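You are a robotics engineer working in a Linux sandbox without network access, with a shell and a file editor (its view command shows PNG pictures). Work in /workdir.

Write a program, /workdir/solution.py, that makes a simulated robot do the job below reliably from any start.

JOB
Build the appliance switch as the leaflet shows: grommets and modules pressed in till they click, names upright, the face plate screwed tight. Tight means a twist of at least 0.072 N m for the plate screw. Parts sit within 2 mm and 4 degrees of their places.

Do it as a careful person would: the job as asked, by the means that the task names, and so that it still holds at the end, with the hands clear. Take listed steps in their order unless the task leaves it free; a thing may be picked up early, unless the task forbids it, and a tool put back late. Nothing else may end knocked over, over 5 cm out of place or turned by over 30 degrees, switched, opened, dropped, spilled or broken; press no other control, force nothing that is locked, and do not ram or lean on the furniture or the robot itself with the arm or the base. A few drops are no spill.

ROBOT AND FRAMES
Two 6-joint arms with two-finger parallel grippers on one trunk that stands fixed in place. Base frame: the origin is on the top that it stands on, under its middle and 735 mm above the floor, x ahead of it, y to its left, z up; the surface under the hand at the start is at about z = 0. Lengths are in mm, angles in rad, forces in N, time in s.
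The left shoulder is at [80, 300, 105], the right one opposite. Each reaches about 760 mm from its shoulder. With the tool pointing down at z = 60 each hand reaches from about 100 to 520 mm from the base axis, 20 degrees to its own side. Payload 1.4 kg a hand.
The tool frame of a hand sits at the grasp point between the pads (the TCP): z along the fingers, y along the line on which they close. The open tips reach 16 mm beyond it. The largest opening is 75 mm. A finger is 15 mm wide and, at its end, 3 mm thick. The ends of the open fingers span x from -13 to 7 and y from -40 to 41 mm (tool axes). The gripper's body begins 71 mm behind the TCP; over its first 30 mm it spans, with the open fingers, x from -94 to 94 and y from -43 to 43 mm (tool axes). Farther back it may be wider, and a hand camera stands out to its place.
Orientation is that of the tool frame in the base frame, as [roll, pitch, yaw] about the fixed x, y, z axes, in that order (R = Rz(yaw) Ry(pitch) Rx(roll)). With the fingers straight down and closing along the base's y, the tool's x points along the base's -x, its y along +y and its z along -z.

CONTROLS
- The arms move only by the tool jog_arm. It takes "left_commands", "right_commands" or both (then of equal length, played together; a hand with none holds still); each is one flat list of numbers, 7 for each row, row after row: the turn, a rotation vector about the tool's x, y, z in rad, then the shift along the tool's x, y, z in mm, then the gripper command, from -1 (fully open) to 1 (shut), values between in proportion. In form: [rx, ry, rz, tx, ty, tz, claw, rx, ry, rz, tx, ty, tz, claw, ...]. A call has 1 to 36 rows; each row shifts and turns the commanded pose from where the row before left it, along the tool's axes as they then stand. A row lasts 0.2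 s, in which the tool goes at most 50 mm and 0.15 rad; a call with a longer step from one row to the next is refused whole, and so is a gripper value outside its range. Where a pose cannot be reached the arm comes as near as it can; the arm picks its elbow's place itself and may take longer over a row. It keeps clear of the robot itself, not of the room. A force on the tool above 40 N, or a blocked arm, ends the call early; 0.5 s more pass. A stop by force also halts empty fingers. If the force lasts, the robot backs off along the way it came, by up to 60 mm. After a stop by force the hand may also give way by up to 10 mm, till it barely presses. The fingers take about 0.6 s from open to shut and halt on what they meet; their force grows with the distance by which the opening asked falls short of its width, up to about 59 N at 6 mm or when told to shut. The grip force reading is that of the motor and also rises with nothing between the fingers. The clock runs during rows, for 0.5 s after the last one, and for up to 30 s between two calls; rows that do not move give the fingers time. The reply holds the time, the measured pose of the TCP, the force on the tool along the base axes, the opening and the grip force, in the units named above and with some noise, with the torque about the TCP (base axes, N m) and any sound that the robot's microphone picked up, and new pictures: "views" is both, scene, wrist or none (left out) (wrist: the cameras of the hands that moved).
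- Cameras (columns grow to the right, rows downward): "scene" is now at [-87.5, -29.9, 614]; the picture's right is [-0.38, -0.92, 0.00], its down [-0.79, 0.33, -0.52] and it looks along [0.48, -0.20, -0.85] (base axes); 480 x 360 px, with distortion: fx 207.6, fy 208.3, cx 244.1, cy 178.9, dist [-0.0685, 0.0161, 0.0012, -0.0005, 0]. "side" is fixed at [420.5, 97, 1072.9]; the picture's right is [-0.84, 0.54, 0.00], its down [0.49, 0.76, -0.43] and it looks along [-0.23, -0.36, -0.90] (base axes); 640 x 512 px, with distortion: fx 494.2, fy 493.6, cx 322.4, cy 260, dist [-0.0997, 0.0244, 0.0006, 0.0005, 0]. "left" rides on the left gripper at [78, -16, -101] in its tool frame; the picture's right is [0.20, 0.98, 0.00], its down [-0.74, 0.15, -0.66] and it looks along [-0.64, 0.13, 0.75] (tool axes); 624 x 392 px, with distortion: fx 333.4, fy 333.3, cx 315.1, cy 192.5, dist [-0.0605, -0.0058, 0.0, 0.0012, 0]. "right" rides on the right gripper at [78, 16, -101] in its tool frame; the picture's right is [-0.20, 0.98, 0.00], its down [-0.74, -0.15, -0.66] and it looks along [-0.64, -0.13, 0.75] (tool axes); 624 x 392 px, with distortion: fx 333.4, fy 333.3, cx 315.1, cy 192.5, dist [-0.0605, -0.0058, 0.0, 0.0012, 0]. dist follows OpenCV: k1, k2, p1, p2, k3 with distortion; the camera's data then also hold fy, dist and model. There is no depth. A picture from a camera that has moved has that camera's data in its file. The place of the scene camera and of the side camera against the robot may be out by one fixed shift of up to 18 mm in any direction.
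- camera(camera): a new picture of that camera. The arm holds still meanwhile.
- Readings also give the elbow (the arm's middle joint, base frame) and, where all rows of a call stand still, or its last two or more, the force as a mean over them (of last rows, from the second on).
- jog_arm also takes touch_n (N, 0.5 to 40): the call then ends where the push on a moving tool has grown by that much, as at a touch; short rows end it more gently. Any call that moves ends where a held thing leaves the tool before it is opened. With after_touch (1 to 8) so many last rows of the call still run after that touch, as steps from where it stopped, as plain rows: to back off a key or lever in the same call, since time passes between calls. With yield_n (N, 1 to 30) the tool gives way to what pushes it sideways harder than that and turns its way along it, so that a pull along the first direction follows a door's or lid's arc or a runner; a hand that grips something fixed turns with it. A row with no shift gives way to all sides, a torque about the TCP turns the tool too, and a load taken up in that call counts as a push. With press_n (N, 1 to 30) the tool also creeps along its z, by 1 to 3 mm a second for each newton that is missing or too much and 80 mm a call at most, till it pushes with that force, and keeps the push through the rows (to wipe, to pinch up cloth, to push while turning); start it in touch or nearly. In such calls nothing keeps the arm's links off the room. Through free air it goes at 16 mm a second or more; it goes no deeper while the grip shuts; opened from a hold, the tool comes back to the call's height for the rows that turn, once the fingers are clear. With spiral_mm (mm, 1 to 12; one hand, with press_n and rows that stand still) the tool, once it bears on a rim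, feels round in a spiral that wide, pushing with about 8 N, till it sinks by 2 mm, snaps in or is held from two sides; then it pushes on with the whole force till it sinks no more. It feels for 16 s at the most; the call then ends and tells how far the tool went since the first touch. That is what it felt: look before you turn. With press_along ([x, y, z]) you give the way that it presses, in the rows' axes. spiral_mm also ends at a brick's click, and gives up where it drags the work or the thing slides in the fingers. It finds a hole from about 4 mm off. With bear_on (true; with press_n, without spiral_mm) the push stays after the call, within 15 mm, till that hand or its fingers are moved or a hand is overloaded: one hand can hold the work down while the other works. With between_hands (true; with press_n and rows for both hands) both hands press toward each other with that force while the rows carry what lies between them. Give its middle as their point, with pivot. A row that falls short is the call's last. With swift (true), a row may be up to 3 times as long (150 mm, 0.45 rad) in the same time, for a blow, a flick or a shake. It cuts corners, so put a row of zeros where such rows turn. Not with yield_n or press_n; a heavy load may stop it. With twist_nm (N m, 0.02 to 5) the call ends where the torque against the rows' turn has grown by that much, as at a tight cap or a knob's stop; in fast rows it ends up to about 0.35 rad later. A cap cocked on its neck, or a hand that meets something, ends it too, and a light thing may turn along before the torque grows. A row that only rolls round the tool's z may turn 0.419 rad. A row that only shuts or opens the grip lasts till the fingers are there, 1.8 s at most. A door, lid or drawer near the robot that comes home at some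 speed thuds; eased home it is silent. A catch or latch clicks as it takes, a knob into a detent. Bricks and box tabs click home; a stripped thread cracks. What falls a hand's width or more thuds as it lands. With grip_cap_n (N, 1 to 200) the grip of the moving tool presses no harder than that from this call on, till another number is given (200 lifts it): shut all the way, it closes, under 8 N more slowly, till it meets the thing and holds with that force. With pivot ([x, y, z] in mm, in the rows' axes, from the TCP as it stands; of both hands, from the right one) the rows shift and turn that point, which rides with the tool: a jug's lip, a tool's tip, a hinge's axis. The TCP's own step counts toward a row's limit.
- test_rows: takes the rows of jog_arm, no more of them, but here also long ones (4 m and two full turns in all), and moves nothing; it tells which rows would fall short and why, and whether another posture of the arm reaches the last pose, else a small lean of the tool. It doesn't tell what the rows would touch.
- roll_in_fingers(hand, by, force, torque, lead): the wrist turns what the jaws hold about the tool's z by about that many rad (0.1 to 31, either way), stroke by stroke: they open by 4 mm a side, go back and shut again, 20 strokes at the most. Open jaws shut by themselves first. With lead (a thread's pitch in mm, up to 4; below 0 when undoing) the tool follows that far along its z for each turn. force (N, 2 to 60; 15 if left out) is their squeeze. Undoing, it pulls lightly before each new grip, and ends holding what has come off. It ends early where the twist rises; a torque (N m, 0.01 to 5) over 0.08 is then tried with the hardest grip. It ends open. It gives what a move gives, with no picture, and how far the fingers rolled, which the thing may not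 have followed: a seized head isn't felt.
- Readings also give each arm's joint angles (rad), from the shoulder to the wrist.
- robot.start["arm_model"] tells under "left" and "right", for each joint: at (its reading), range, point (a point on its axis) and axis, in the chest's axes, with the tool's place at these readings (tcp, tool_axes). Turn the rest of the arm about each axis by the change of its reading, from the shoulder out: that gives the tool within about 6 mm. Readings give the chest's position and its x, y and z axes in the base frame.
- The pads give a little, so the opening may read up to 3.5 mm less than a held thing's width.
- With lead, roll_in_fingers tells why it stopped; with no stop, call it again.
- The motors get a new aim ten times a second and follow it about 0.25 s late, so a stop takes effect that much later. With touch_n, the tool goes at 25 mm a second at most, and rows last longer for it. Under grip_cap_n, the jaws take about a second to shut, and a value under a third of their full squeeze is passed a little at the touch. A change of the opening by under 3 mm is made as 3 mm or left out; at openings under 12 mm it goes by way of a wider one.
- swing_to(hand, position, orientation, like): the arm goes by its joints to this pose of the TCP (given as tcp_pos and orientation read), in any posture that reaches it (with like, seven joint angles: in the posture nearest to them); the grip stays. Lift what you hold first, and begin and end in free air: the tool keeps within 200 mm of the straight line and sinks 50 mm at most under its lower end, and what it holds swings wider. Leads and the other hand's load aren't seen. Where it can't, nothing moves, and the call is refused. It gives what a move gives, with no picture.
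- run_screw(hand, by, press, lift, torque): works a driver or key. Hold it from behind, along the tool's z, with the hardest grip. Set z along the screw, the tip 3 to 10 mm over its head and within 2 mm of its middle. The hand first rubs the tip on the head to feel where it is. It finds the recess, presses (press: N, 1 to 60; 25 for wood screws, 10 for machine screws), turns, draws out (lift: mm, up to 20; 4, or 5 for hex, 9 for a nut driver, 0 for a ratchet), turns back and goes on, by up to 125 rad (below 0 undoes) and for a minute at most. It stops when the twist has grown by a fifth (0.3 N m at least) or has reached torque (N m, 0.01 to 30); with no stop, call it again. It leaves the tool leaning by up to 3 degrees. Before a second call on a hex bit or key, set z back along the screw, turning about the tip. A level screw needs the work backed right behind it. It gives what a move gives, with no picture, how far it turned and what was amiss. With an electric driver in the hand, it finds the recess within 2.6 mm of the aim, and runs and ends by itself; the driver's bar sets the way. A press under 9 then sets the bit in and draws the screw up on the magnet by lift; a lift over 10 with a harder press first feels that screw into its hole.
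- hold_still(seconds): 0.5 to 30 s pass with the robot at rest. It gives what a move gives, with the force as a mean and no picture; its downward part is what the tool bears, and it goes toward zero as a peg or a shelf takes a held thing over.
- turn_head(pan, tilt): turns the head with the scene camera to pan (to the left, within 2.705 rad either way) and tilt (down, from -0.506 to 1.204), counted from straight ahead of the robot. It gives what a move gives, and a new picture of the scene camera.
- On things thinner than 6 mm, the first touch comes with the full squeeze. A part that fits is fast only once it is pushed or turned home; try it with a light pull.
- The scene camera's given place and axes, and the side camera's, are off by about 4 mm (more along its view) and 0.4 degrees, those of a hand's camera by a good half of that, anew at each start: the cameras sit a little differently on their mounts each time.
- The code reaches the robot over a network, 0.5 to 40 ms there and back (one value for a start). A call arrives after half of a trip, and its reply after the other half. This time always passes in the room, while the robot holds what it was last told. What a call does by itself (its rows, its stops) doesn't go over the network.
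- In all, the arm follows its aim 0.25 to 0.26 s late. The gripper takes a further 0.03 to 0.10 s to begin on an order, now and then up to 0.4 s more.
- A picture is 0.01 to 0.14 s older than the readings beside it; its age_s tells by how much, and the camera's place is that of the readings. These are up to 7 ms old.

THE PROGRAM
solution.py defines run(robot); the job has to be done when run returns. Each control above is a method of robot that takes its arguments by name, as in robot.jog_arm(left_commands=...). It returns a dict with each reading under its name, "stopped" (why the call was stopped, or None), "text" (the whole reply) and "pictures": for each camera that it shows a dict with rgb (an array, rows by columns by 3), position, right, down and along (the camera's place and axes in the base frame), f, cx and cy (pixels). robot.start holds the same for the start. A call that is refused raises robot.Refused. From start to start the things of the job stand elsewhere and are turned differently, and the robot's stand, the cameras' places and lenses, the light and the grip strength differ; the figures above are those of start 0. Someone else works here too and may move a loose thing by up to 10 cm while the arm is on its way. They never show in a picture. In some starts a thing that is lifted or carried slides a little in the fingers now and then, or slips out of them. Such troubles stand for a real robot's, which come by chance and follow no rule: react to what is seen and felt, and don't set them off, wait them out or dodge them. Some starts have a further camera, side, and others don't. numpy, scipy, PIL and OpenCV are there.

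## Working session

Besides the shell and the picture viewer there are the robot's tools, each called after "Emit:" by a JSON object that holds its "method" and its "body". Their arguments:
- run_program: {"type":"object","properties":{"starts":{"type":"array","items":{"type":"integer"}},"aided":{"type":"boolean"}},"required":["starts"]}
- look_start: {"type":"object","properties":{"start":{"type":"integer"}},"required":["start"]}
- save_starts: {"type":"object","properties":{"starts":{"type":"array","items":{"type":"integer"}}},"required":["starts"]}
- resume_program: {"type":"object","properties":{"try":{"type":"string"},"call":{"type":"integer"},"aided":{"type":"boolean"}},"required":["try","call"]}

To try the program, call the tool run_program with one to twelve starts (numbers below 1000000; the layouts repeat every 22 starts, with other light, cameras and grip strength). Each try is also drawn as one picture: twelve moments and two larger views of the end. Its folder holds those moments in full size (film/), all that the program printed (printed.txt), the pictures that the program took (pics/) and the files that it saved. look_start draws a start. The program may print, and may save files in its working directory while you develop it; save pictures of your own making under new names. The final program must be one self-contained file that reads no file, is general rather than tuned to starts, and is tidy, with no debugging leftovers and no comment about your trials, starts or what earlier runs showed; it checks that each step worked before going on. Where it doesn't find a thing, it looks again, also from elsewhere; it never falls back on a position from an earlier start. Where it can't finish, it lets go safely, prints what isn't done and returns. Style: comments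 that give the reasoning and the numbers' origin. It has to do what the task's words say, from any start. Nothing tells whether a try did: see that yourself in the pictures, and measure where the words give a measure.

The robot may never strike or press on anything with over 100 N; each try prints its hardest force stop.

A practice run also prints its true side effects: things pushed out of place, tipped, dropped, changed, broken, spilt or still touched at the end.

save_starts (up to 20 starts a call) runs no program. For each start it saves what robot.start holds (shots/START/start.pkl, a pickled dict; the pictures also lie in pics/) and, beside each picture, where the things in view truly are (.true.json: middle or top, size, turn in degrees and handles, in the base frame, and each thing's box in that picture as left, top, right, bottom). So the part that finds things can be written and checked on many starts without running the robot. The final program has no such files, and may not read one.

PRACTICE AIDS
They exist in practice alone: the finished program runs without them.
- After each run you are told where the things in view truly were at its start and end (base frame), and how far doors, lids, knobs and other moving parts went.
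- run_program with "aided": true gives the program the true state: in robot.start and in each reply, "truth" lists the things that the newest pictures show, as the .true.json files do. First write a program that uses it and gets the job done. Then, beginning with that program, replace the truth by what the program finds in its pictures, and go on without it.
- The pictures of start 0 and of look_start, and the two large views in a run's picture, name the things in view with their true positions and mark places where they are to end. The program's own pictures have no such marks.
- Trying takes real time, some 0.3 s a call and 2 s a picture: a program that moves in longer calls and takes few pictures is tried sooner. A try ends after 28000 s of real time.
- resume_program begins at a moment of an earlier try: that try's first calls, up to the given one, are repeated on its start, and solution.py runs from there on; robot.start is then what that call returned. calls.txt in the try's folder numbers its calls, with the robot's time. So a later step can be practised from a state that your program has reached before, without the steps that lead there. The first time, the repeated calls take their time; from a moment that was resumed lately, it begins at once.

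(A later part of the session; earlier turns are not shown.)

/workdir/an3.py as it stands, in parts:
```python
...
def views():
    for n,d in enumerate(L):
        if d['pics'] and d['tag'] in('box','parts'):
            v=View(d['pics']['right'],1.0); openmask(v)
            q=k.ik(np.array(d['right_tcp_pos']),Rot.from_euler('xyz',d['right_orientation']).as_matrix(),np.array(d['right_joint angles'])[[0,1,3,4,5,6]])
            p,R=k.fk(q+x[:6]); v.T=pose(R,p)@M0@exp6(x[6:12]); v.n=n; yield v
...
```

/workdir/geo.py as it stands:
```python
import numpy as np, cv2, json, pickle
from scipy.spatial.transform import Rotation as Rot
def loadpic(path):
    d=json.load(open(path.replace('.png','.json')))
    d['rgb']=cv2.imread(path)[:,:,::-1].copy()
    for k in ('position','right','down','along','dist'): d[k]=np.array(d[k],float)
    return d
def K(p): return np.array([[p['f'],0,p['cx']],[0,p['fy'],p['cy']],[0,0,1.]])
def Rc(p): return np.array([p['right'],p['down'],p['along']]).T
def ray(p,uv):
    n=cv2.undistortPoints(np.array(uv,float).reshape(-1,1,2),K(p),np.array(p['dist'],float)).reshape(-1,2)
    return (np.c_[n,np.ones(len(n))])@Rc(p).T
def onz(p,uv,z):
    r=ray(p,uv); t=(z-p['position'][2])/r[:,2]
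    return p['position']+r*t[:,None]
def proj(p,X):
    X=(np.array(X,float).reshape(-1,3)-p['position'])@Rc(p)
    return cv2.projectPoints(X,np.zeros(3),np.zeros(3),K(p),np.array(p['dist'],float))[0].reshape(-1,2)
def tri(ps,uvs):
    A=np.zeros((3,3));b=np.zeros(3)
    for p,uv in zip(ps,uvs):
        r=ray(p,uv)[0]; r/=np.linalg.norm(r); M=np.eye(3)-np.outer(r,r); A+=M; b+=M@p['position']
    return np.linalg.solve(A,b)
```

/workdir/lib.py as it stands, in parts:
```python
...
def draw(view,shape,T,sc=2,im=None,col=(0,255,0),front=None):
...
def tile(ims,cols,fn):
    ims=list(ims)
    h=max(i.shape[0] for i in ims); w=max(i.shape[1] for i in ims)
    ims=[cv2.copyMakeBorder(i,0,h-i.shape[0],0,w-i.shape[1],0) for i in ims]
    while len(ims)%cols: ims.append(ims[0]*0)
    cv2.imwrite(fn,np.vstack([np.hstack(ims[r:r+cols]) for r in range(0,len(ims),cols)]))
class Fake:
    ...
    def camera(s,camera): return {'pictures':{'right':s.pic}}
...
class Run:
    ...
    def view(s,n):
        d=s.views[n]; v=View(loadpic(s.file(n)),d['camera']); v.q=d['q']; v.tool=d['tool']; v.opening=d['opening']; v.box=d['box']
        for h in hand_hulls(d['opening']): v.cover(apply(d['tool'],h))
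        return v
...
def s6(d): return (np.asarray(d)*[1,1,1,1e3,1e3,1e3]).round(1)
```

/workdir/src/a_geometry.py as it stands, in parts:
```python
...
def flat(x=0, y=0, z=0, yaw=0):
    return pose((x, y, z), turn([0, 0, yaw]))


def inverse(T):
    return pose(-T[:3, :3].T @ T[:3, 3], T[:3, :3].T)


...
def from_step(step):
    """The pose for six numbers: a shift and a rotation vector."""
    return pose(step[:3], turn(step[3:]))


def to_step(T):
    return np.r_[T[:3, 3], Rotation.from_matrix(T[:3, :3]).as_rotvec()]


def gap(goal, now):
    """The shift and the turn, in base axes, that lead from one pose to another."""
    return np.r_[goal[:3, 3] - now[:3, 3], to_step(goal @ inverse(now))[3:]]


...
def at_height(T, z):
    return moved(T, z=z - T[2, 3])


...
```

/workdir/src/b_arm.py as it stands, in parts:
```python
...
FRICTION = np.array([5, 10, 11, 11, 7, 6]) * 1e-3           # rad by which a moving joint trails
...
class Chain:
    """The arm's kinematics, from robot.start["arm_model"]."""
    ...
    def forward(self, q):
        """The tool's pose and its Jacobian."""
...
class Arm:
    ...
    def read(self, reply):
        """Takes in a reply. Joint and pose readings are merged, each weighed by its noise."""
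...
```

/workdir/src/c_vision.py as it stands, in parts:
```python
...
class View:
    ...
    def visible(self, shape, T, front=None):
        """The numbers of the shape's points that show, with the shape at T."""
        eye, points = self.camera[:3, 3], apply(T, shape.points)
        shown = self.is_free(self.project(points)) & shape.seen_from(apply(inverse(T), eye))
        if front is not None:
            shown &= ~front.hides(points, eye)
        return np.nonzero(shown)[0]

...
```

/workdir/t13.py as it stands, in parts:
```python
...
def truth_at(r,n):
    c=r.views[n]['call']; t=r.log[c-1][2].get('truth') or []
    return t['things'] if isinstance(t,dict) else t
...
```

```bash
cd /workdir; cut -c1-170 runs/024_start17/notes.txt | sed -n 17,103p | grep -v -E "see_box|plan_grasp|confirm"; grep -c "pick done" runs/024_start*/notes.txt; grep -l "left the tool" runs/*/calls.txt runs/*/printed.txt runs/*/notes.txt 2>/dev/null; tail -3 runs/024_start17/calls.txt | cut -c1-300
```

```text
      yoke [219. -76.  19.] 170 m0.95 
[40 v17 78s] == left grommet call 40
[49 v20 90s]   shut_on 24.10 50.20 held [ 0.   0.  23.5]
[51 v21 92s]   see_held 0.87 0.45 0.56 [  0.2  -0.6  -0.4 -20.6  -0.7   0.2] 24.10
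[51 v21 92s]   pick done
[53 v22 97s]   see_held 0.82 0.49 0.50 [ 0.1  0.3  0.3  5.  -9.  -0.2] 24.10
[56 v23 102s]   see_held 0.88 0.33 0.62 [ 0.   0.3  0.4  0.2 -2.4 -0.5] 24.10
[59 v24 108s]   see_held 0.75 0.45 0.74 [ 0.1  0.3  0.4  4.  -8.3  0.5] 24.10
[62 v25 114s]   see_held 0.82 0.33 0.57 [  0.2   0.2   0.4  -0.2 -12.1  -0.2] 24.10
[62 v25 114s]   line_up [  2.3   0.3   7.4  -2.  -31.    2.7]
[63 v25 115s]   enter [-0.2 -0.  -2.6  0.3  3.   1.1]
[71 v25 124s]   !! play stopped in row 3 (right hand): the force on the tool passed its limit at 40 N (the readings are from after the stop); the commanded pose is now th
[84 v28 139s]   shut_on 24.40 50.20 held [-0.4 -0.  22.7]
[86 v29 140s]   see_held 0.87 0.45 0.56 [ -0.1  -0.3  -0.4 -14.6   1.7  -0.1] 24.40
[86 v29 140s]   pick done
[88 v30 145s]   see_held 0.84 0.51 0.53 [-0.1  0.6  0.7  9.7  6.1  0.1] 24.40
[97 v31 167s]   see_held 0.75 0.36 0.58 [ 0.   0.8  0.9 13.   0.6  0.7] 24.40
[100 v32 173s]   see_held 0.75 0.38 0.58 [ 0.1  0.3  0.3  4.1 -2.6 -0.3] 24.40
[100 v32 173s]   line_up [  2.6   0.1   9.8   4.  -30.9  -1.3]
[103 v32 180s]   !! enter it stands on the rim
[107 v33 184s]   see_held 0.89 0.62 0.57 [ 0.1 -0.1 -0.  -1.8 -0.9 -0.1] 24.90
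[110 v34 190s]   see_held 0.77 0.56 0.54 [0.1 0.4 0.7 8.3 5.5 0.3] 24.90
[112 v35 193s]   see_held 0.89 0.24 0.55 [0.1 0.  0.3 0.5 0.2 0.4] 24.90
[112 v35 193s]   line_up [  2.5  -0.1   8.5   2.5 -30.8  -2. ]
[115 v35 200s]   !! enter it stands on the rim
[119 v36 205s]   see_held 0.78 0.44 0.62 [ 0.3  0.7  0.9 13.5 -8.7 -0.3] 24.90
[123 v37 213s]   see_held 0.86 0.44 0.67 [ 0.  -0.4 -0.3 -5.5 -2.8 -0.5] 24.90
[131 v38 232s]   see_held 0.84 0.53 0.65 [  0.   -0.7  -0.7 -10.2  -7.2  -0.5] 24.60
[138 v39 249s]   see_held 0.82 0.53 0.60 [ -0.   -0.5  -0.4  -8.2 -10.6  -0.1] 24.90
[143 v39 263s]   line_up [  2.5  -0.6  10.    1.3 -34.6   0.1]
[146 v39 270s]   !! enter it stands on the rim
[150 v40 275s]   see_held 0.79 0.53 0.48 [-0.1 -0.6 -0.6 -2.2 -1.2  0. ] 24.90
[159 v41 297s]   see_held 0.79 0.49 0.61 [-0.1 -0.2 -0.1  0.9 -4.6  0.5] 24.90
[164 v42 308s]   see_held 0.79 0.29 0.48 [-0.3 -0.1 -0.1  6.6  6.   0.1] 24.90
[166 v43 310s]   see_held 0.86 0.41 0.52 [-0.  -0.5 -0.6 -0.5 -8.2  0. ] 24.90
[167 v43 313s]   line_up [  2.3  -0.2   9.2  -2.9 -29.9  -5. ]
[170 v43 321s]   !! enter it stands on the rim
[174 v44 325s]   see_held 0.84 0.52 0.51 [ -0.   -0.4  -0.4   1.5 -10.1  -0. ] 24.90
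[179 v45 336s]   see_held 0.82 0.57 0.48 [  0.   -0.3  -0.3   3.8 -12.6  -0.3] 24.90
[181 v46 339s]   see_held 0.74 0.54 0.54 [-0.2 -0.2 -0.2  4.9 -2.5 -0.2] 24.90
[189 v47 358s]   see_held 0.81 0.55 0.65 [  0.1  -0.7  -0.7  -3.6 -18.2  -0.1] 24.90
[194 v47 372s]   line_up [  3.    0.1   9.1  -7.5 -35.1   1.4]
[197 v47 379s]   !! enter it stands on the rim
[201 v48 384s]   see_held 0.78 0.43 0.66 [-0.1 -0.7 -0.8  1.1 -5.5 -0.2] 24.90
[205 v49 392s]   see_held 0.80 0.38 0.61 [  0.2   0.5   0.6  19.8 -17.4   0.3] 24.90
[205 v49 392s]   line_up [  2.9  -0.3   9.3  -1.9 -30.4  -3.2]
[208 v49 400s]   !! enter it stands on the rim
[212 v50 404s]   see_held 0.91 0.53 0.44 [-0.1 -0.4 -0.4  6.4 -7.1  0. ] 24.90
[214 v51 407s]   see_held 0.77 0.56 0.54 [  0.   -0.5  -0.5   0.5 -14.5  -0. ] 24.90
[214 v51 407s]   line_up [  2.4   0.1   9.3  -2.2 -30.    4.9]
[217 v51 414s]   !! enter it stands on the rim
runs/024_start11/notes.txt:4
runs/024_start12/notes.txt:6
runs/024_start13/notes.txt:13
runs/024_start14/notes.txt:4
runs/024_start15/notes.txt:10
runs/024_start16/notes.txt:4
runs/024_start17/notes.txt:2
runs/024_start18/notes.txt:4
runs/013_start0/printed.txt
runs/022_start2/notes.txt
runs/024_start13/notes.txt
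220 417.5 s jog_arm
221 418.5 s jog_arm
222 422.6 s jog_arm
```

```bash
cd /workdir; python3 - <<'E'
from t13 import *
r=Run('runs/024_start17')
for n in (25,26,32,35):
    print(n,r.views[n]['call'],[(x['centre'],x['tilt']) for x in truth_at(r,n) if 'grommet' in x['name']])
for i in range(62,76):
    n,k,x=r.log[i]
    if 'time' in x: print(i+1,n,x['time'],x['right_tcp_pos'],x['right_ft_force'],x['right_opening'],x.get('heard'),x['stopped'])
r=Run('runs/024_start13')
for n in (24,27,30,32,33,39,40):
    print(n,r.views[n]['call'],[(x['centre'],x['tilt']) for x in truth_at(r,n) if 'grommet' in x['name']])
ims=[]
for s,ns in ((17,(25,32)),(13,(24,32))):
    r=Run(f'runs/024_start{s}')
    for n in ns:
        v=r.view(n); v.free[:]=1
        im=draw(v,None,None,3); ims.append(im[100:700,600:1300])
tile(ims,2,'v/a.png')
E
```

```text
25 62 [([290.0, -454.0, 8.0], 0), ([369.0, -265.0, 39.0], 2)]
26 77 [([290.0, -454.0, 8.0], 0), ([367.0, -265.0, 26.0], 29)]
32 100 [([370.0, -266.0, 41.0], 2), ([367.0, -267.0, 24.0], 0)]
35 112 [([370.0, -267.0, 39.0], 2), ([367.0, -267.0, 23.0], 0)]
63 jog_arm 115.1 [371.4, -270.4, 47.4] [-3.0, 0.2, 1.8] 24.1 None None
64 jog_arm 116.0 [371.6, -270.3, 47.2] [-0.1, 0.1, 6.7] 24.1 None None
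65 jog_arm 117.2 [371.1, -271.1, 46.4] [2.1, -1.0, 10.3] 24.1 None None
66 jog_arm 118.3 [370.9, -271.5, 45.8] [0.7, 0.5, 14.3] 24.1 None None
67 jog_arm 119.5 [370.9, -271.5, 45.2] [0.5, -0.8, 19.3] 24.1 None None
68 jog_arm 120.6 [370.8, -272.5, 44.5] [-0.4, -1.1, 20.9] 23.8 None None
69 jog_arm 121.7 [368.4, -273.3, 41.1] [-0.7, -1.8, 24.0] 24.1 None None
70 jog_arm 122.9 [367.9, -273.6, 37.6] [1.4, -3.2, 27.9] 24.1 None None
71 jog_arm 124.2 [371.5, -271.3, 43.4] [0.2, -0.2, 3.5] 24.4 None stopped in row 3 (right hand): the force on the tool passed its limit at 40 N (the readings are from after the stop); the commanded pose is now the measured one
72 jog_arm 125.2 [369.9, -273.1, 41.3] [0.5, -1.1, 2.3] 32.5 None None
73 jog_arm 126.3 [367.6, -275.2, 44.8] [-3.9, 0.0, -3.3] 32.5 None None
74 jog_arm 127.6 [364.5, -275.5, 103.2] [-5.0, 0.2, -4.6] 32.5 None None
75 swing_to 128.4 [365.3, -274.9, 103.5] [1.3, -0.6, -0.9] 32.5 None None
76 jog_arm 132.8 [294.2, -464.4, 73.9] [-0.5, 0.1, 2.3] 40.3 None None
24 57 [([369.0, -266.0, 38.0], 2), ([435.0, -510.0, 8.0], 0)]
27 71 [([369.0, -265.0, 39.0], 2), ([435.0, -510.0, 8.0], 0)]
30 89 [([369.0, -266.0, 39.0], 2), ([435.0, -510.0, 8.0], 0)]
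32 103 [([369.0, -266.0, 38.0], 2), ([435.0, -510.0, 8.0], 0)]
33 115 [([367.0, -267.0, 23.0], 0), ([435.0, -510.0, 8.0], 0)]
39 137 [([367.0, -267.0, 23.0], 0), ([368.0, -324.0, 36.0], 0)]
40 148 [([367.0, -267.0, 23.0], 0), ([367.0, -323.0, 23.0], 0)]
```

View /workdir/v/a.png

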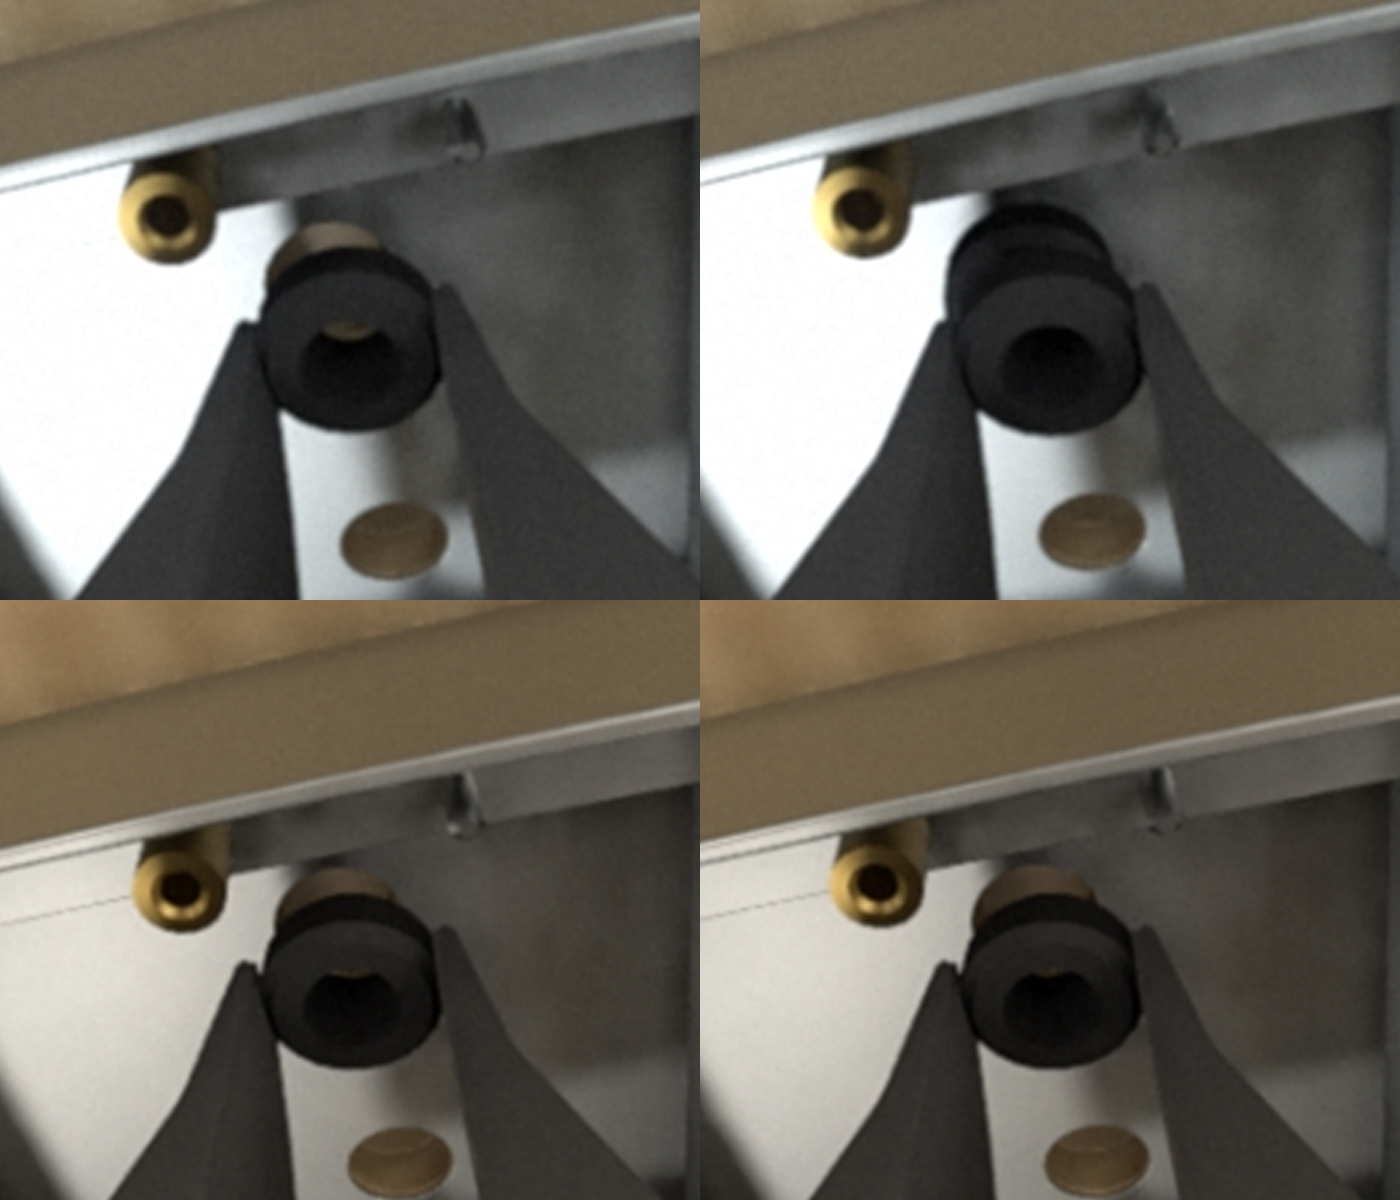

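```bash
cd /workdir; cut -c1-170 runs/024_start12/notes.txt | awk '/== hood/{f=1} f' | head -24; cut -c1-170 runs/024_start15/notes.txt | awk '/== dishes/{f=1} f' | head -20; grep -h -E " press |  enter |inspect" runs/024_start1[2356]/notes.txt | cut -c1-110 | sed 's/^\[[^]]*\] *//' | paste - - - | head -40 | sed 's/  */ /g'
```

```text
[232 v63 394s] == hood module call 232
[233 v63 395s]   plan_grasp [ 342. -637.    2.] yaw -70 z [ 0. -0. -1.] open 52.10 room 11.9
[235 v64 400s]   confirm module 1.00/1.0 [ 2.2 -0.7  2.3 -9.2 -0.4  4.8] [0.44 0.45 0.46]
[235 v64 400s]   plan_grasp [ 344. -638.    4.] yaw -70 z [ 0. -0. -1.] open 52.10 room 10.4
[237 v65 402s]   confirm module 0.98/1.0 [ -0.5   0.    1.4 -12.1   5.    0.4] [0.54 0.56 0.58]
[243 v66 409s]   confirm module 0.84/1.0 [ -1.    0.4   1.3 -12.4   1.3  -6.1] [0.52 0.55 0.57]
[244 v66 410s]   shut_on 37.10 58.50 held [-0.2  0.  33.3]
[246 v67 411s]   see_held 0.88 0.50 0.38 [ -0.1  -1.1   2.2   8.2 -11.6   3. ] 37.10
[246 v67 411s]   pick done
[248 v68 417s]   see_held 0.95 0.95 0.44 [  0.3   0.7   1.4 -17.2   2.6   2.2] 37.10
[248 v68 417s]   see_box 0.91/0.5 [-1.8  0.9  1.5  7.4 12.3  1.5]
[257 v69 439s]   see_held 0.90 0.70 0.53 [ 0.1  0.1  0.2 -3.3  3.3  0.5] 37.10
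[257 v69 439s]   see_box 0.89/0.5 [-1.5 -0.1  2.   7.5 10.4 -0.6]
[263 v70 453s]   see_held 0.93 0.56 0.47 [ 0.   0.   0.3 -7.3  2.6  0.4] 37.10
[263 v70 453s]   see_box 0.86/0.5 [-1.7 -0.4  2.   7.4 11.8 -1.6]
[263 v70 453s]   line_up [  1.3   0.    6.8  -6.5 -27.6   2.9]
[265 v70 456s]   enter [-0.4  0.8 -2.7 -1.1  6.4  3.1]
[275 v70 467s]   press [-0.8 -0.5  2.  -6.1 -6.5 -2.3]  F 38.50
[278 v70 470s]   insert done
[279 v71 470s]   see_box 0.65/0.6 [-2.6 -1.7  0.1 -8.  14.5 -0.2]
[279 v71 470s]   !! inspect it does not sit in its place (match 0.91, off by [ 0.02  2.32  6.15  0.04  0.02 -0.01])
[317 v89 537s]   !! pick no module is to be found
[356 v107 610s]   !! pick no module is to be found
[395 v125 684s]   !! pick no module is to be found
[356 v90 574s] == dishes module call 356
[357 v90 575s]   plan_grasp [ 282. -564.    2.] yaw -111 z [ 0. -0. -1.] open 52.10 room 22.5
[359 v91 579s]   confirm module 0.98/1.0 [  0.9   2.2   1.1 -16.2   6.    1.5] [0.27 0.52 0.31]
[359 v91 579s]   plan_grasp [ 283. -562.    3.] yaw -111 z [ 0. -0. -1.] open 52.10 room 23.5
[361 v92 580s]   confirm module 0.85/1.0 [  0.3   0.7   0.5 -19.1   8.6  -0.9] [0.24 0.47 0.28]
[367 v93 586s]   confirm module 0.74/1.0 [ -0.6   2.    0.5 -16.    4.7  -2.4] [0.23 0.48 0.28]
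[368 v93 587s]   shut_on 36.90 58.10 held [-0.5  0.  34.1]
[370 v94 588s]   see_held 0.81 0.79 0.36 [ -0.1  -0.3   0.  -35.9  -8.4  12.6] 36.90
[370 v94 588s]   pick done
[372 v95 593s]   see_held 0.67 0.70 0.44 [  1.1   0.6   1.3   0.4 -32.7  16. ] 36.90
[372 v95 593s]   see_box 0.84/0.5 [ 0.4  0.2  0.2  4.   0.2 -2.5]
[375 v96 599s]   see_held 0.81 0.84 0.41 [-0.8 -0.  -0.3  4.2 20.5 -6.4] 36.90
[375 v96 599s]   see_box 0.80/0.5 [ 0.2  0.   0.5  5.7  0.  -4.2]
[375 v96 599s]   line_up [  1.5  -0.1   8.2 -10.4 -32.8   3.4]
[378 v96 606s]   enter [-0.2 -1.3 -3.7 -2.1 12.3  8.7]
[388 v96 618s]   press [-0.1 -0.6  1.3 -6.4 -7.4 16.1]  F 38.00
[391 v96 621s]   insert done
[392 v97 621s]   see_box 0.59/0.5 [ -1.7  -1.2   0.5 -12.    6.7  -5.2]
[392 v97 621s]   !! inspect it does not sit in its place (match 0.69, off by [ 0.46 -5.82  3.97 -0.26  0.01  0.  ])
[430 v115 683s]   !! pick no module is to be found
enter [-1. -1.4 -2.7 -8.5 5.1 1.3]	press [-0.7 -0.6 -0.8 -6.8 1.9 2.6] snap F 13.30	inspect 0.94/1.0 [-0.8 0.1 -0.1 12.3 -0.2 -0.1]
enter [-0.2 0.5 -2.7 9.4 7.6 -5.6]	press [-0.3 -0. -0.5 8.1 1.5 -5.1] snap F 11.70	inspect 0.97/0.8 [ 0.1 0.8 -2. -11.7 1.6 0.2]
enter [-0.9 -0.8 -2.5 -3.2 10.9 -2.5]	press [-1.1 -1.2 0.2 -0.7 4.1 -3.3] F 3.00	inspect 0.99/0.8 [-0.5 -0.4 0.5 -0.1 7.9 -0.2]
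enter [-0.8 -1.1 -4.3 2.8 16.9 -1.7]	press [-0.4 -1.5 0.6 -0.2 7. -1.2] F 1.70	inspect 0.97/0.8 [-0.1 -0.4 -0. 2. 6.9 4.4]
enter [-0.7 -0.1 -3.9 1.7 11. -3.4]	press [-0. -0.2 -0.4 -2.6 1. 3. ] snap F 15.20	inspect 0.93/0.8 [ 0.6 0.5 1.8 1.3 -4.1 3.3]
enter [-0.4 0.8 -2.7 -1.1 6.4 3.1]	press [-0.8 -0.5 2. -6.1 -6.5 -2.3] F 38.50	!! inspect it does not sit in its place (match 0.91, off by [ 0.02 2.32 6.15 0.04 0.02 -0
enter [ -1.5 -1.8 -3. -14.7 9.2 0.5]	press [-0.5 -2. -1.3 -9.9 -1.1 -3.7] snap F 17.80	inspect 0.89/0.9 [-0.3 -1. -1.9 -1.5 1.1 0.1]
enter [-0.5 1.2 -4.4 7.4 6. 5.8]	press [ 0.2 1. -1. 5.8 -3.8 -0.1] snap F 14.10	inspect 0.90/0.8 [ 0. 0.9 -1.9 -5.2 4.8 0.3]
enter [-0.1 -0.1 -2.7 5.3 5.5 -3.2]	press [-0.7 -0.5 -0. 3.1 4.9 -2.8] F 3.00	inspect 0.99/0.9 [-0.1 -0.6 0.2 1.1 3. -3.4]
enter [-0.7 0.7 -4.5 -1.4 16.9 1.2]	press [0.2 1.1 0. 0.4 4.5 3.1] F 2.90	inspect 0.98/0.9 [ 0.4 0.1 -0.4 4.2 5.2 -0.2]
enter [-0.7 -0.3 -3.9 -6.3 11.5 -1.4]	press [-0.3 -1.2 -0.2 -8.2 2. -1.8] snap F 18.10	inspect 0.93/0.8 [ 0.4 0.1 0.8 0.9 0.1 -2. ]
enter [ 0.2 0.8 -3.9 -0.9 15.7 6.2]	press [-0.3 -0.4 0.9 0.5 4.6 9.5] snap F 19.40	inspect 0.98/0.8 [ 0.2 0.1 1.2 8.8 12.1 -1.3]
enter [-0.5 -0.7 -3.5 -4.8 9. -2.2]	press [-0.3 -1.4 -0.5 -5. 5.5 -3.1] snap F 16.80	inspect 0.98/0.8 [ 0.5 0.2 1. 5.5 -8. -4.2]
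enter [-0.4 0.5 -3.1 -4.2 9.2 -0.8]	press [-0.4 0.5 0.4 -2.6 7.3 0.3] snap F 15.90	inspect 0.93/0.8 [ 0.4 -0.2 0.8 5.3 -1.7 0.1]
enter [-1.3 0.6 -4. 5.4 20.9 -4.6]	press [-0.7 -0.5 -0.7 0.5 2.5 -4.6] snap F 14.00	inspect 0.95/0.8 [ 0.3 -0.4 0.5 -15.9 -3.7 1.8]
enter [-0.8 -0.5 -3. -3.8 12.4 -1.7]	press [-0.6 -0.8 -0.7 -4.6 0.8 2.5] snap F 15.90	inspect 0.96/0.8 [ 0.5 -1.7 0.5 2.3 -12.5 -0. ]
enter [-0.7 -0.4 -4.7 -0.5 19.1 3.7]	press [-0.6 -0.3 -0.2 -3.8 7.5 2.1] snap F 13.70	inspect 0.95/0.8 [ 0.1 -0.4 -0.2 5.5 4.5 -4. ]
enter [-0.5 -0.6 -5. -6.8 19.2 -0.1]	press [-0.2 -1.4 -0.8 -7.1 12.2 -1.9] snap F 16.90	inspect 0.95/0.7 [ 0.2 -0.3 -0.3 3.5 -7.6 2.7]
inspect 0.93/0.5 [ 0. 0.5 -0.1 -17.4 -6.4 -7.8]	enter [-1.7 -0.1 -3.6 8.3 9.9 -2.9]	press [-1.6 0.5 -0.8 4.1 8.9 0.8] F 3.00
enter [-0.3 0.7 -3.1 -4.4 14.3 2.5]	press [-0.3 1.1 -0.6 -3.1 2.6 2.4] F 2.40	enter [-0.4 0.3 -2.6 -6.5 2. -1.1]
press [-0.4 -0.7 -2.2 -4.1 3.4 0.6] snap F 14.70	inspect 0.85/0.8 [-0.4 -1.4 -3.4 0.7 3.3 -2.4]	enter [-0.7 -0.4 -2.7 -2.1 12.1 -3.7]
press [-0.1 2.1 -1.9 1.9 0.4 7.5] F 38.60	inspect 0.80/0.8 [ 0.2 1.3 -3.1 8.5 0.7 0. ]	enter [-0.2 0.7 -4.7 1.5 7.6 2.6]
press [-0.5 0.4 -0.4 2.7 6.4 1.5] F 4.20	inspect 0.97/0.8 [-0.3 -0.2 0. 3.9 3.7 -0.1]	enter [-0.7 0.5 -4.9 -1.4 18.2 1.1]
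press [ 0. 1.4 0.3 2.3 1.1 -0.6] F 3.60	inspect 0.94/0.8 [ 0.2 0.2 0.1 4.2 -2.7 -5.5]	enter [-0.8 -0.8 -3.2 -1.2 10.8 -2.3]
press [ 0.2 -1.6 -0.8 -3.6 1.7 -4.4] snap F 14.30	inspect 0.93/0.8 [ 0.1 0.1 0.6 7.9 7.6 -6.4]	enter [-0. -0.6 -3.7 0.9 13.9 -1.7]
press [-0.4 0.6 0.8 -2.9 0.9 2.2] snap F 14.60	inspect 0.97/0.8 [-0.1 0.1 0.7 2.7 13.1 -3.7]	enter [-0.6 -1.7 -4.7 -9.4 8.7 2. ]
press [ 0.3 -1.4 -0.3 -4.4 3.1 0. ] snap F 13.00	inspect 0.98/0.8 [ 0.2 0.3 0.8 4.4 6.2 -3.5]	enter [-0.2 -0.6 -3.6 -6.5 15.8 -1.6]
press [-0.6 -0.5 0. -2.6 2. -5.2] snap F 13.90	inspect 0.89/0.8 [ 0.2 0.3 1. -2.9 2.3 -6.1]	enter [ 0.1 0.7 -2.8 -3.1 11.9 2.3]
press [-0.5 0.4 0.2 -2.1 0.1 15.7] snap F 14.60	inspect 0.91/0.8 [-0.1 -0.1 1. 2.7 20.6 -4.1]	enter [-0.2 -1.3 -3.7 -2.1 12.3 8.7]
press [-0.1 -0.6 1.3 -6.4 -7.4 16.1] F 38.00	!! inspect it does not sit in its place (match 0.69, off by [ 0.46 -5.82 3.97 -0.26 0.01 0	enter [-1.4 -2.3 -2.7 -6.9 7.4 -2.4]
press [-1.1 -1.8 -1.6 -4.1 3.5 6.7] snap F 18.60	inspect 0.89/0.9 [-0.2 -1.2 -2.7 0.8 -6.4 1.8]	enter [-0.2 3. -4.3 10.1 11.5 -0.4]
press [ 0. 1.6 -1.3 6.5 5.3 -2.1] snap F 18.20	inspect 0.90/0.8 [ 0. 1. -2.3 -1.9 2.1 -0.3]	enter [-0.6 0.2 -3.8 6.7 14. 2.4]
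press [-0.3 -0. 0.1 2.9 4.5 -2.7] F 4.20	inspect 0.98/0.9 [ 0.1 -0.6 0.3 1.2 2.3 -6.2]	enter [-1. -0.6 -3.4 1.1 13.3 -3.7]
press [-0.6 -0.5 0.1 2.4 7.8 -3.4] F 6.00	inspect 0.96/0.9 [-0.1 -0.3 -0.1 2.8 -3.5 -2.7]	
```

```bash
cd /workdir; python3 - <<'E'
from t13 import *
ims=[]
for s,ns,nm in ((12,(66,70,71),'hood'),(15,(93,96,97),'dish')):
    r=Run(f'runs/024_start{s}')
    for n in range(ns[0],ns[-1]+1):
        print(s,n,r.views[n]['call'],[(x['centre'],x['yaw'],x['tilt'],x['foot_top_z']) for x in truth_at(r,n) if nm in x['name'] or 'yoke' in x['name']])
    c=r.views[ns[1]]['call']
    for i in range(c,c+14):
        n,k,x=r.log[i]
        if 'time' in x: print('  ',i+1,x['right_tcp_pos'],x['right_ft_force'],x['right_opening'],x.get('heard'))
    for n in ns:
        v=r.view(n); v.free[:]=1
        im=draw(v,None,None,2); ims.append(im[20:460,380:880])
tile(ims,3,'v/a.png')
E
```

```text
12 66 243 [([323.0, -295.0, 52.0], -90.0, 0, [48.0, 56.0]), ([387.0, -295.0, 52.0], -90.0, 0, [48.0, 56.0]), ([354.0, -639.0, 17.0], -70.0, 0, [0.0, 35.0])]
12 67 246 [([323.0, -295.0, 52.0], -90.0, 0, [48.0, 56.0]), ([387.0, -295.0, 52.0], -90.0, 0, [48.0, 56.0]), ([356.0, -642.0, 58.0], -70.0, 3, [40.0, 76.0])]
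12 68 248 [([323.0, -295.0, 52.0], -90.0, 0, [48.0, 56.0]), ([387.0, -295.0, 52.0], -90.0, 0, [48.0, 56.0]), ([389.0, -307.0, 89.0], -90.0, 2, [71.0, 107.0])]
12 69 257 [([323.0, -295.0, 52.0], -90.0, 0, [48.0, 56.0]), ([387.0, -295.0, 52.0], -90.0, 0, [48.0, 56.0]), ([388.0, -307.0, 81.0], -90.0, 0, [63.0, 98.0])]
12 70 263 [([323.0, -295.0, 52.0], -90.0, 0, [48.0, 56.0]), ([387.0, -295.0, 52.0], -90.0, 0, [48.0, 56.0]), ([388.0, -308.0, 80.0], -90.0, 1, [62.0, 97.0])]
12 71 279 [([323.0, -295.0, 52.0], -90.0, 0, [48.0, 56.0]), ([387.0, -295.0, 52.0], -90.0, 0, [48.0, 56.0]), ([388.0, -308.0, 58.0], -90.0, 1, [41.0, 76.0])]
   264 [385.3, -306.4, 87.2] [-1.4, -0.1, 0.5] 37.1 None
   265 [385.3, -305.7, 86.6] [-1.4, 0.9, 0.4] 37.1 None
   266 [385.6, -307.0, 77.3] [3.8, 0.1, 4.7] 37.1 None
   267 [385.2, -307.5, 76.1] [0.6, 0.1, 9.3] 37.1 None
   268 [384.9, -306.9, 74.3] [-0.9, 0.1, 11.7] 37.1 None
   269 [384.9, -308.0, 73.2] [3.0, -0.7, 16.7] 37.1 None
   270 [384.8, -307.5, 72.1] [1.2, -0.6, 21.8] 37.1 None
   271 [383.0, -307.9, 69.8] [0.9, -0.6, 24.3] 37.1 None
   272 [382.9, -308.5, 67.2] [1.9, 0.9, 29.6] 37.1 None
   273 [382.4, -308.4, 65.5] [3.3, 0.9, 32.5] 37.1 None
   274 [382.3, -308.0, 64.8] [-0.1, 0.7, 38.5] 37.1 None
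   275 [384.9, -307.1, 74.3] [-0.1, 1.6, 0.4] 37.1 None
   276 [385.5, -307.5, 74.1] [-1.6, 1.8, 2.2] 43.9 None
   277 [386.3, -307.3, 84.4] [-0.7, -0.3, -4.0] 43.9 None
15 93 367 [([323.0, -295.0, 52.0], -90.0, 0, [48.0, 56.0]), ([387.0, -295.0, 52.0], -90.0, 0, [48.0, 56.0]), ([290.0, -557.0, 17.0], -111.0, 0, [0.0, 35.0])]
15 94 370 [([323.0, -295.0, 52.0], -90.0, 0, [48.0, 56.0]), ([387.0, -295.0, 52.0], -90.0, 0, [48.0, 56.0]), ([290.0, -557.0, 44.0], -111.0, 0, [26.0, 61.0])]
15 95 372 [([323.0, -295.0, 52.0], -90.0, 0, [48.0, 56.0]), ([387.0, -295.0, 52.0], -90.0, 0, [48.0, 56.0]), ([323.0, -309.0, 88.0], -91.0, 1, [70.0, 106.0])]
15 96 375 [([323.0, -295.0, 52.0], -90.0, 0, [48.0, 56.0]), ([387.0, -295.0, 52.0], -90.0, 0, [48.0, 56.0]), ([324.0, -308.0, 81.0], -92.0, 1, [63.0, 98.0])]
15 97 392 [([323.0, -295.0, 52.0], -90.0, 0, [48.0, 56.0]), ([387.0, -295.0, 52.0], -90.0, 0, [48.0, 56.0]), ([323.0, -309.0, 57.0], -91.0, 3, [39.0, 75.0])]
   376 [326.3, -313.1, 88.4] [-7.2, 0.3, -0.4] 36.9 None
   377 [327.0, -314.0, 88.3] [-1.9, 0.7, 2.2] 36.9 None
   378 [326.7, -315.0, 86.9] [-1.5, 1.5, 0.5] 36.9 None
   379 [326.7, -314.6, 82.8] [6.1, -1.7, 8.1] 36.9 None
   380 [326.4, -316.1, 80.9] [-1.3, 1.0, 9.0] 36.9 None
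   381 [326.5, -316.4, 78.8] [-1.6, 0.7, 10.5] 36.9 None
   382 [326.6, -316.2, 76.9] [0.1, 0.3, 15.5] 36.9 None
   383 [326.3, -316.1, 73.5] [0.3, 0.2, 20.9] 36.9 None
   384 [324.7, -316.3, 71.4] [1.0, 0.1, 25.2] 36.9 None
   385 [324.4, -316.5, 68.8] [-1.6, 0.6, 25.7] 36.9 None
   386 [324.5, -316.3, 67.8] [1.3, -0.4, 32.7] 36.9 None
   387 [324.5, -316.4, 67.4] [0.9, 0.1, 38.0] 36.9 None
   388 [326.4, -314.3, 75.1] [0.3, -0.5, 4.0] 36.9 None
   389 [325.4, -314.4, 73.3] [-0.7, 0.1, 1.7] 44.1 None
```

View /workdir/v/a.png

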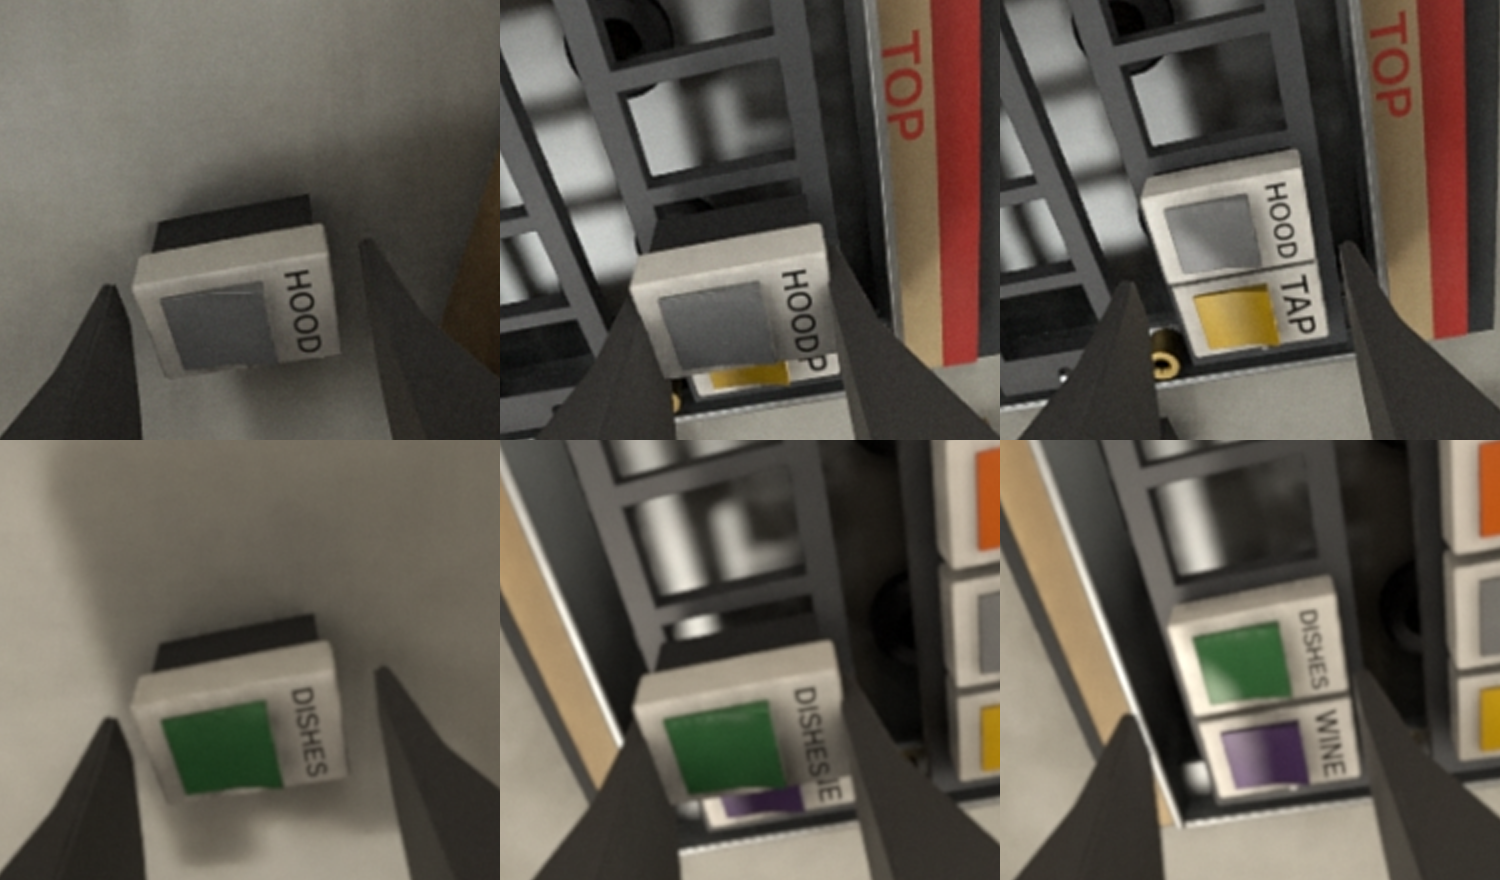

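```bash
cd /workdir; cat > t14.py <<'E'
from t13 import *
D={}
for s in range(11,19):
    r=Run(f'runs/024_start{s}'); obs=[]
    notes=open(r.d+'/notes.txt').read()
    import re
    ok={int(m[1]) for m in re.finditer(r' v(\d+) \d+s\] +(confirm|inspect)',notes)}|set(range(18))
    for n in sorted(ok):
        if n>=len(r.views) or (s==13 and n>137): continue
        v=r.view(n); fin=r.views[17]['box']; sh=fin@inverse(flat(355,-295))
        mv=[m for m in r.moves if m[0]<=r.views[n]['call']][-1]
        way=np.clip((mv[3]-mv[4]-mv[5])/FRICTION,-1,1)
        cands=[('box',BOX,flat(355,-295))] if n<18 else []
        for x in truth_at(r,n):
            T=flat(*x['centre'][:2],x['foot_top_z'][0],np.radians(x['yaw']+90))
            if x['tilt']>1: continue
            if 'switch module' in x['name'] and x['foot_top_z'][0] in(0,38,39): cands.append(('mod',MODULE,at_height(T,0 if x['foot_top_z'][0]==0 else 38.5)))
            if 'yoke' in x['name'] and x['foot_top_z'][0] in (18,48): cands.append(('yoke',YOKE,T))
            if 'plate'==x['name'][-5:] and x['foot_top_z'][0]==18: cands.append(('plate',PLATE,T))
        for nm,shape,T in cands:
            if T[2,3]>30 and nm=='mod': continue
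            G=(v.box if n<8 and v.box is not None else fin)@inverse(flat(355,-295))@T
            if np.linalg.norm(v.camera[:3,3]-G[:3,3])>(400 if nm=='box' else 260): continue
            if len(v.visible(shape,G))<20: continue
            f=Fit(v,shape,G,[6,6,6,.03,.03,.05],(10,8,6,4,3,2))
            if f.match<.85 or f.shown<.6: continue
            obs.append((n,nm,v.q,way,inverse(v.camera)@f.pose,f.known,T))
    D[s]=(r.start,obs); print(s,len(obs),flush=True)
pickle.dump(D,open('flex.pkl','wb'))
E
python3 t14.py
cat > t15.py <<'E'
from lib import *
D=pickle.load(open('flex.pkl','rb'))
def fit(s,mode,fixed=None):
    start,obs=D[s]; ch=Chain(start,'right'); P=[]
    for n,nm,q,way,seen,known,T in obs:
        Tt,J=ch.forward(q); J[:3]+=np.cross(J[3:].T,Tt[:3,:3]@[0,0,-80]).T
        W=np.linalg.cholesky(np.linalg.inv(np.linalg.inv(known+1e-6*np.eye(6))+np.diag(np.square([.5,.5,.5,.004,.004,.008])))).T
        P.append((q,J[2]/300,way,seen,W,T))
    def res(x,raw=False):
        out=[]; m=MOUNT@from_step(x[6:12]); fl=x[12:18]*('f' in mode)+(0 if fixed is None else fixed); bl=x[18:24]*('b' in mode)
        for q,lev,way,seen,W,T in P:
            E=ch.forward(q+x[:6]-fl*lev-bl*way)[0]@m@seen
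            out.append(gap(E,T) if raw else W@to_step(inverse(E)@T))
        return np.array(out) if raw else np.r_[np.concatenate(out),x/np.r_[[.1]*6,[4]*3,[.01]*3,[.03]*6,[.005]*6]]
    x=optimize.least_squares(res,np.zeros(24),x_scale=np.r_[[.01]*6,[2]*3,[.005]*3,[.01]*12],loss='soft_l1',f_scale=2,max_nfev=12)
    e=res(x.x,True)
    print(s,mode,'cost %.0f'%x.cost,len(P),'rms',s6(e.std(0)),'off',(x.x[:6]*1e3).round(),'flex',(x.x[12:18]*1e3).round(1),'bl',(x.x[18:]*1e3).round(1),flush=True)
if __name__=='__main__':
  for s in (12,13,15,16,18):
    for mode in('','f','fb'): fit(s,mode)
E
time python3 t15.py
```

```text
11 39Traceback (most recent call last):
  File "/workdir/t14.py", line 15, in <module>
    T=flat(*x['centre'][:2],x['foot_top_z'][0],np.radians(x['yaw']+90))
                            ~^^^^^^^^^^^^^^
KeyError: 'foot_top_z'
Traceback (most recent call last):
  File "/workdir/t15.py", line 2, in <module>
    D=pickle.load(open('flex.pkl','rb'))
                  ~~~~^^^^^^^^^^^^^^^^^
FileNotFoundError: [Errno 2] No such file or directory: 'flex.pkl'

real	0m0.562s
user	0m0.683s
sys	0m0.040s
```

```bash
cd /workdir; sed -i "s/        for x in truth_at(r,n):/        for x in [y for y in truth_at(r,n) if 'foot_top_z' in y and 'centre' in y]:/" t14.py; python3 t14.py && time python3 t15.py; python3 - <<'E'
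from t13 import *
r=Run('runs/024_start12'); seen=set()
for n in range(len(r.views)):
    for x in truth_at(r,n):
        if x['name'] not in seen and 'module' not in x['name']: seen.add(x['name']); print(x)
E
```

```text
11 39
12 20
13 24
14 20
15 30
16 34
17 7
18 24
12  cost 561 20 rms [ 3.4  4.1  2.  13.1  9.8  3.7] off [-9. 14.  5. -2. -2. 80.] flex [0. 0. 0. 0. 0. 0.] bl [0. 0. 0. 0. 0. 0.]
12 f cost 523 20 rms [ 3.7  4.1  1.6 10.6  9.8  3.7] off [-9. 52. -3.  6. -1. 81.] flex [  0.  -29.5  -6.6 -59.9 -53.4   3.3] bl [0. 0. 0. 0. 0. 0.]
12 fb cost 455 20 rms [ 2.9  4.1  1.6  9.6 10.6 11.8] off [-11.  43.   5.   4.  -4.  77.] flex [  0.  -22.2  -4.2  18.8 -48.4   2.7] bl [15.9  0.2 -1.2  3.1 -7.5 10.8]
13  cost 211 24 rms [1.6 1.4 1.  9.7 6.4 5.6] off [-9.  6.  1. -5. -3. 79.] flex [0. 0. 0. 0. 0. 0.] bl [0. 0. 0. 0. 0. 0.]
13 f cost 182 24 rms [ 1.3  1.5  0.8 10.3  5.7  5.6] off [ -9. -11.  27.   5.  -2.  79.] flex [  0.   13.4 -36.5  12.8 -76.7  -0.3] bl [0. 0. 0. 0. 0. 0.]
13 fb cost 148 24 rms [1.1 1.4 0.7 8.8 5.2 4.9] off [-9. -7. -7. 25. -3. 79.] flex [ -0.    7.8 -15.3  10.3 -85.7   0.4] bl [ 1.5 -0.9 -1.8  2.1 -5.  -0.5]
15  cost 560 30 rms [ 2.9  3.9  1.2 21.2  9.6  8.1] off [ 17.  13.  -7.  17. -11. -16.] flex [0. 0. 0. 0. 0. 0.] bl [0. 0. 0. 0. 0. 0.]
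15 f cost 530 30 rms [ 3.1  3.8  1.  21.4  8.8  8.1] off [ 17.  42. -16.  18. -10. -16.] flex [  0.  -23.6   3.6 -93.2 -80.4   1. ] bl [0. 0. 0. 0. 0. 0.]
15 fb cost 362 30 rms [ 2.1  2.8  1.3 22.4 10.1  8.7] off [ 13.  35. -57.   8.  -8. -15.] flex [ -0.  -16.7  66.  -66.1 -36.9  -5.7] bl [  8.5  -1.7  -3.7   1.3 -13.2   6.3]
16  cost 254 34 rms [1.1 2.1 0.8 5.5 5.  5.2] off [  3.   7. -13.  12. -10.  21.] flex [0. 0. 0. 0. 0. 0.] bl [0. 0. 0. 0. 0. 0.]
16 f cost 251 34 rms [1.1 2.1 0.8 5.5 5.4 5.2] off [  3.  10. -16.  14. -10.  21.] flex [  0.   -1.4   3.   -8.4 -33.8   1.3] bl [0. 0. 0. 0. 0. 0.]
16 fb cost 173 34 rms [1.1 1.4 0.8 5.4 4.8 5.9] off [ -2.   8. -17.  24. -11.  20.] flex [  0.   -1.4  -4.1  18.2 -25.    1.8] bl [ 7.3 -0.1  0.1  2.7 -1.3  1.5]
18  cost 864 24 rms [ 5.4  3.4  2.2 17.2 16.4  8.9] off [ -18.  -11.  231. -272.   -9.   19.] flex [0. 0. 0. 0. 0. 0.] bl [0. 0. 0. 0. 0. 0.]
18 f cost 731 24 rms [ 4.   4.   2.1 18.7 16.9  8.7] off [ -20.  -93.  208. -141.  -13.   18.] flex [ -0.   59.1 -98.8  37.8 -12.4 -12.6] bl [0. 0. 0. 0. 0. 0.]
18 fb cost 633 24 rms [ 2.   4.   2.5 23.  18.   8.8] off [ -21. -106.   82.  -31.  -17.   22.] flex [ -0.   68.6 -72.2  11.   47.   -3.9] bl [ 3.9 -1.1 -0.9  6.2 18.8  1.7]
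{'name': 'grid yoke', 'centre': [228.0, -92.0, 22.0], 'size': [131.0, 48.0, 8.0], 'yaw': -89.0, 'tilt': 0, 'foot_top_z': [18.0, 26.0]}
{'name': 'face plate', 'centre': [433.0, -87.0, 22.0], 'size': [146.0, 146.0, 8.0], 'yaw': -89.0, 'tilt': 0, 'foot_top_z': [18.0, 26.0]}
{'name': 'cable grommet', 'centre': [398.0, -465.0, 8.0], 'size': [26.0, 26.0, 16.0], 'yaw': -94.0, 'tilt': 0, 'foot_top_z': [0.0, 16.0]}
{'name': 'plate screw', 'centre': [452.0, -462.0, 21.0], 'size': [9.0, 9.0, 20.0], 'yaw': -82.0, 'tilt': 0, 'foot_top_z': [11.0, 31.0]}
{'name': 'leg socket', 'centre': [356.0, 243.0, 28.0], 'size': [58.0, 58.0, 44.0], 'yaw': -90.0, 'tilt': 0, 'foot_top_z': [6.0, 50.0]}
{'name': 'levelling foot', 'centre': [465.0, 243.0, 21.0], 'size': [58.0, 58.0, 42.0], 'yaw': -90.0, 'tilt': 0, 'foot_top_z': [0.0, 42.0]}
{'name': 'socket block', 'centre': [310.0, 243.0, 9.0], 'size': [66.0, 160.0, 18.0], 'yaw': -90.0, 'tilt': 0, 'foot_top_z': [0.0, 18.0]}
{'name': 'switch back box', 'centre': [355.0, -295.0, 31.0], 'size': [200.0, 200.0, 58.0], 'yaw': -90.0, 'tilt': 0, 'foot_top_z': [2.0, 60.0]}
{'name': 'plate rest', 'centre': [353.0, -89.0, 9.0], 'size': [92.0, 310.0, 18.0], 'yaw': -89.0, 'tilt': 0, 'foot_top_z': [0.0, 18.0]}
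{'name': 'screw block', 'centre': [455.0, -482.0, 10.0], 'size': [70.0, 30.0, 20.0], 'yaw': -82.0, 'tilt': 0, 'foot_top_z': [0.0, 20.0]}
{'name': 'way bar (green end pushed in: it drives in; red: o', 'centre': [435.0, -607.0, 108.0], 'moves': 'slides', 'axis': [-0.69, -0.72, -0.03], 'now': 5.0, 'shut_open': [-5.0, 5.0]}
{'name': 'electric cross screwdriver shaft', 'centre': [439.0, -603.0, 55.0], 'moves': 'turns', 'axis': [-0.02, -0.02, 1.0], 'pivot': [440.0, -601.0, 6.0], 'now': -0.0, 'shut_open': [0.0, 360.0]}
{'name': 'tool block', 'centre': [439.0, -602.0, 35.0], 'size': [105.0, 70.0, 70.0], 'yaw': -87.0, 'tilt': 0, 'foot_top_z': [0.0, 70.0]}
real	0m18.139s
user	0m18.049s
sys	0m0.026s
```

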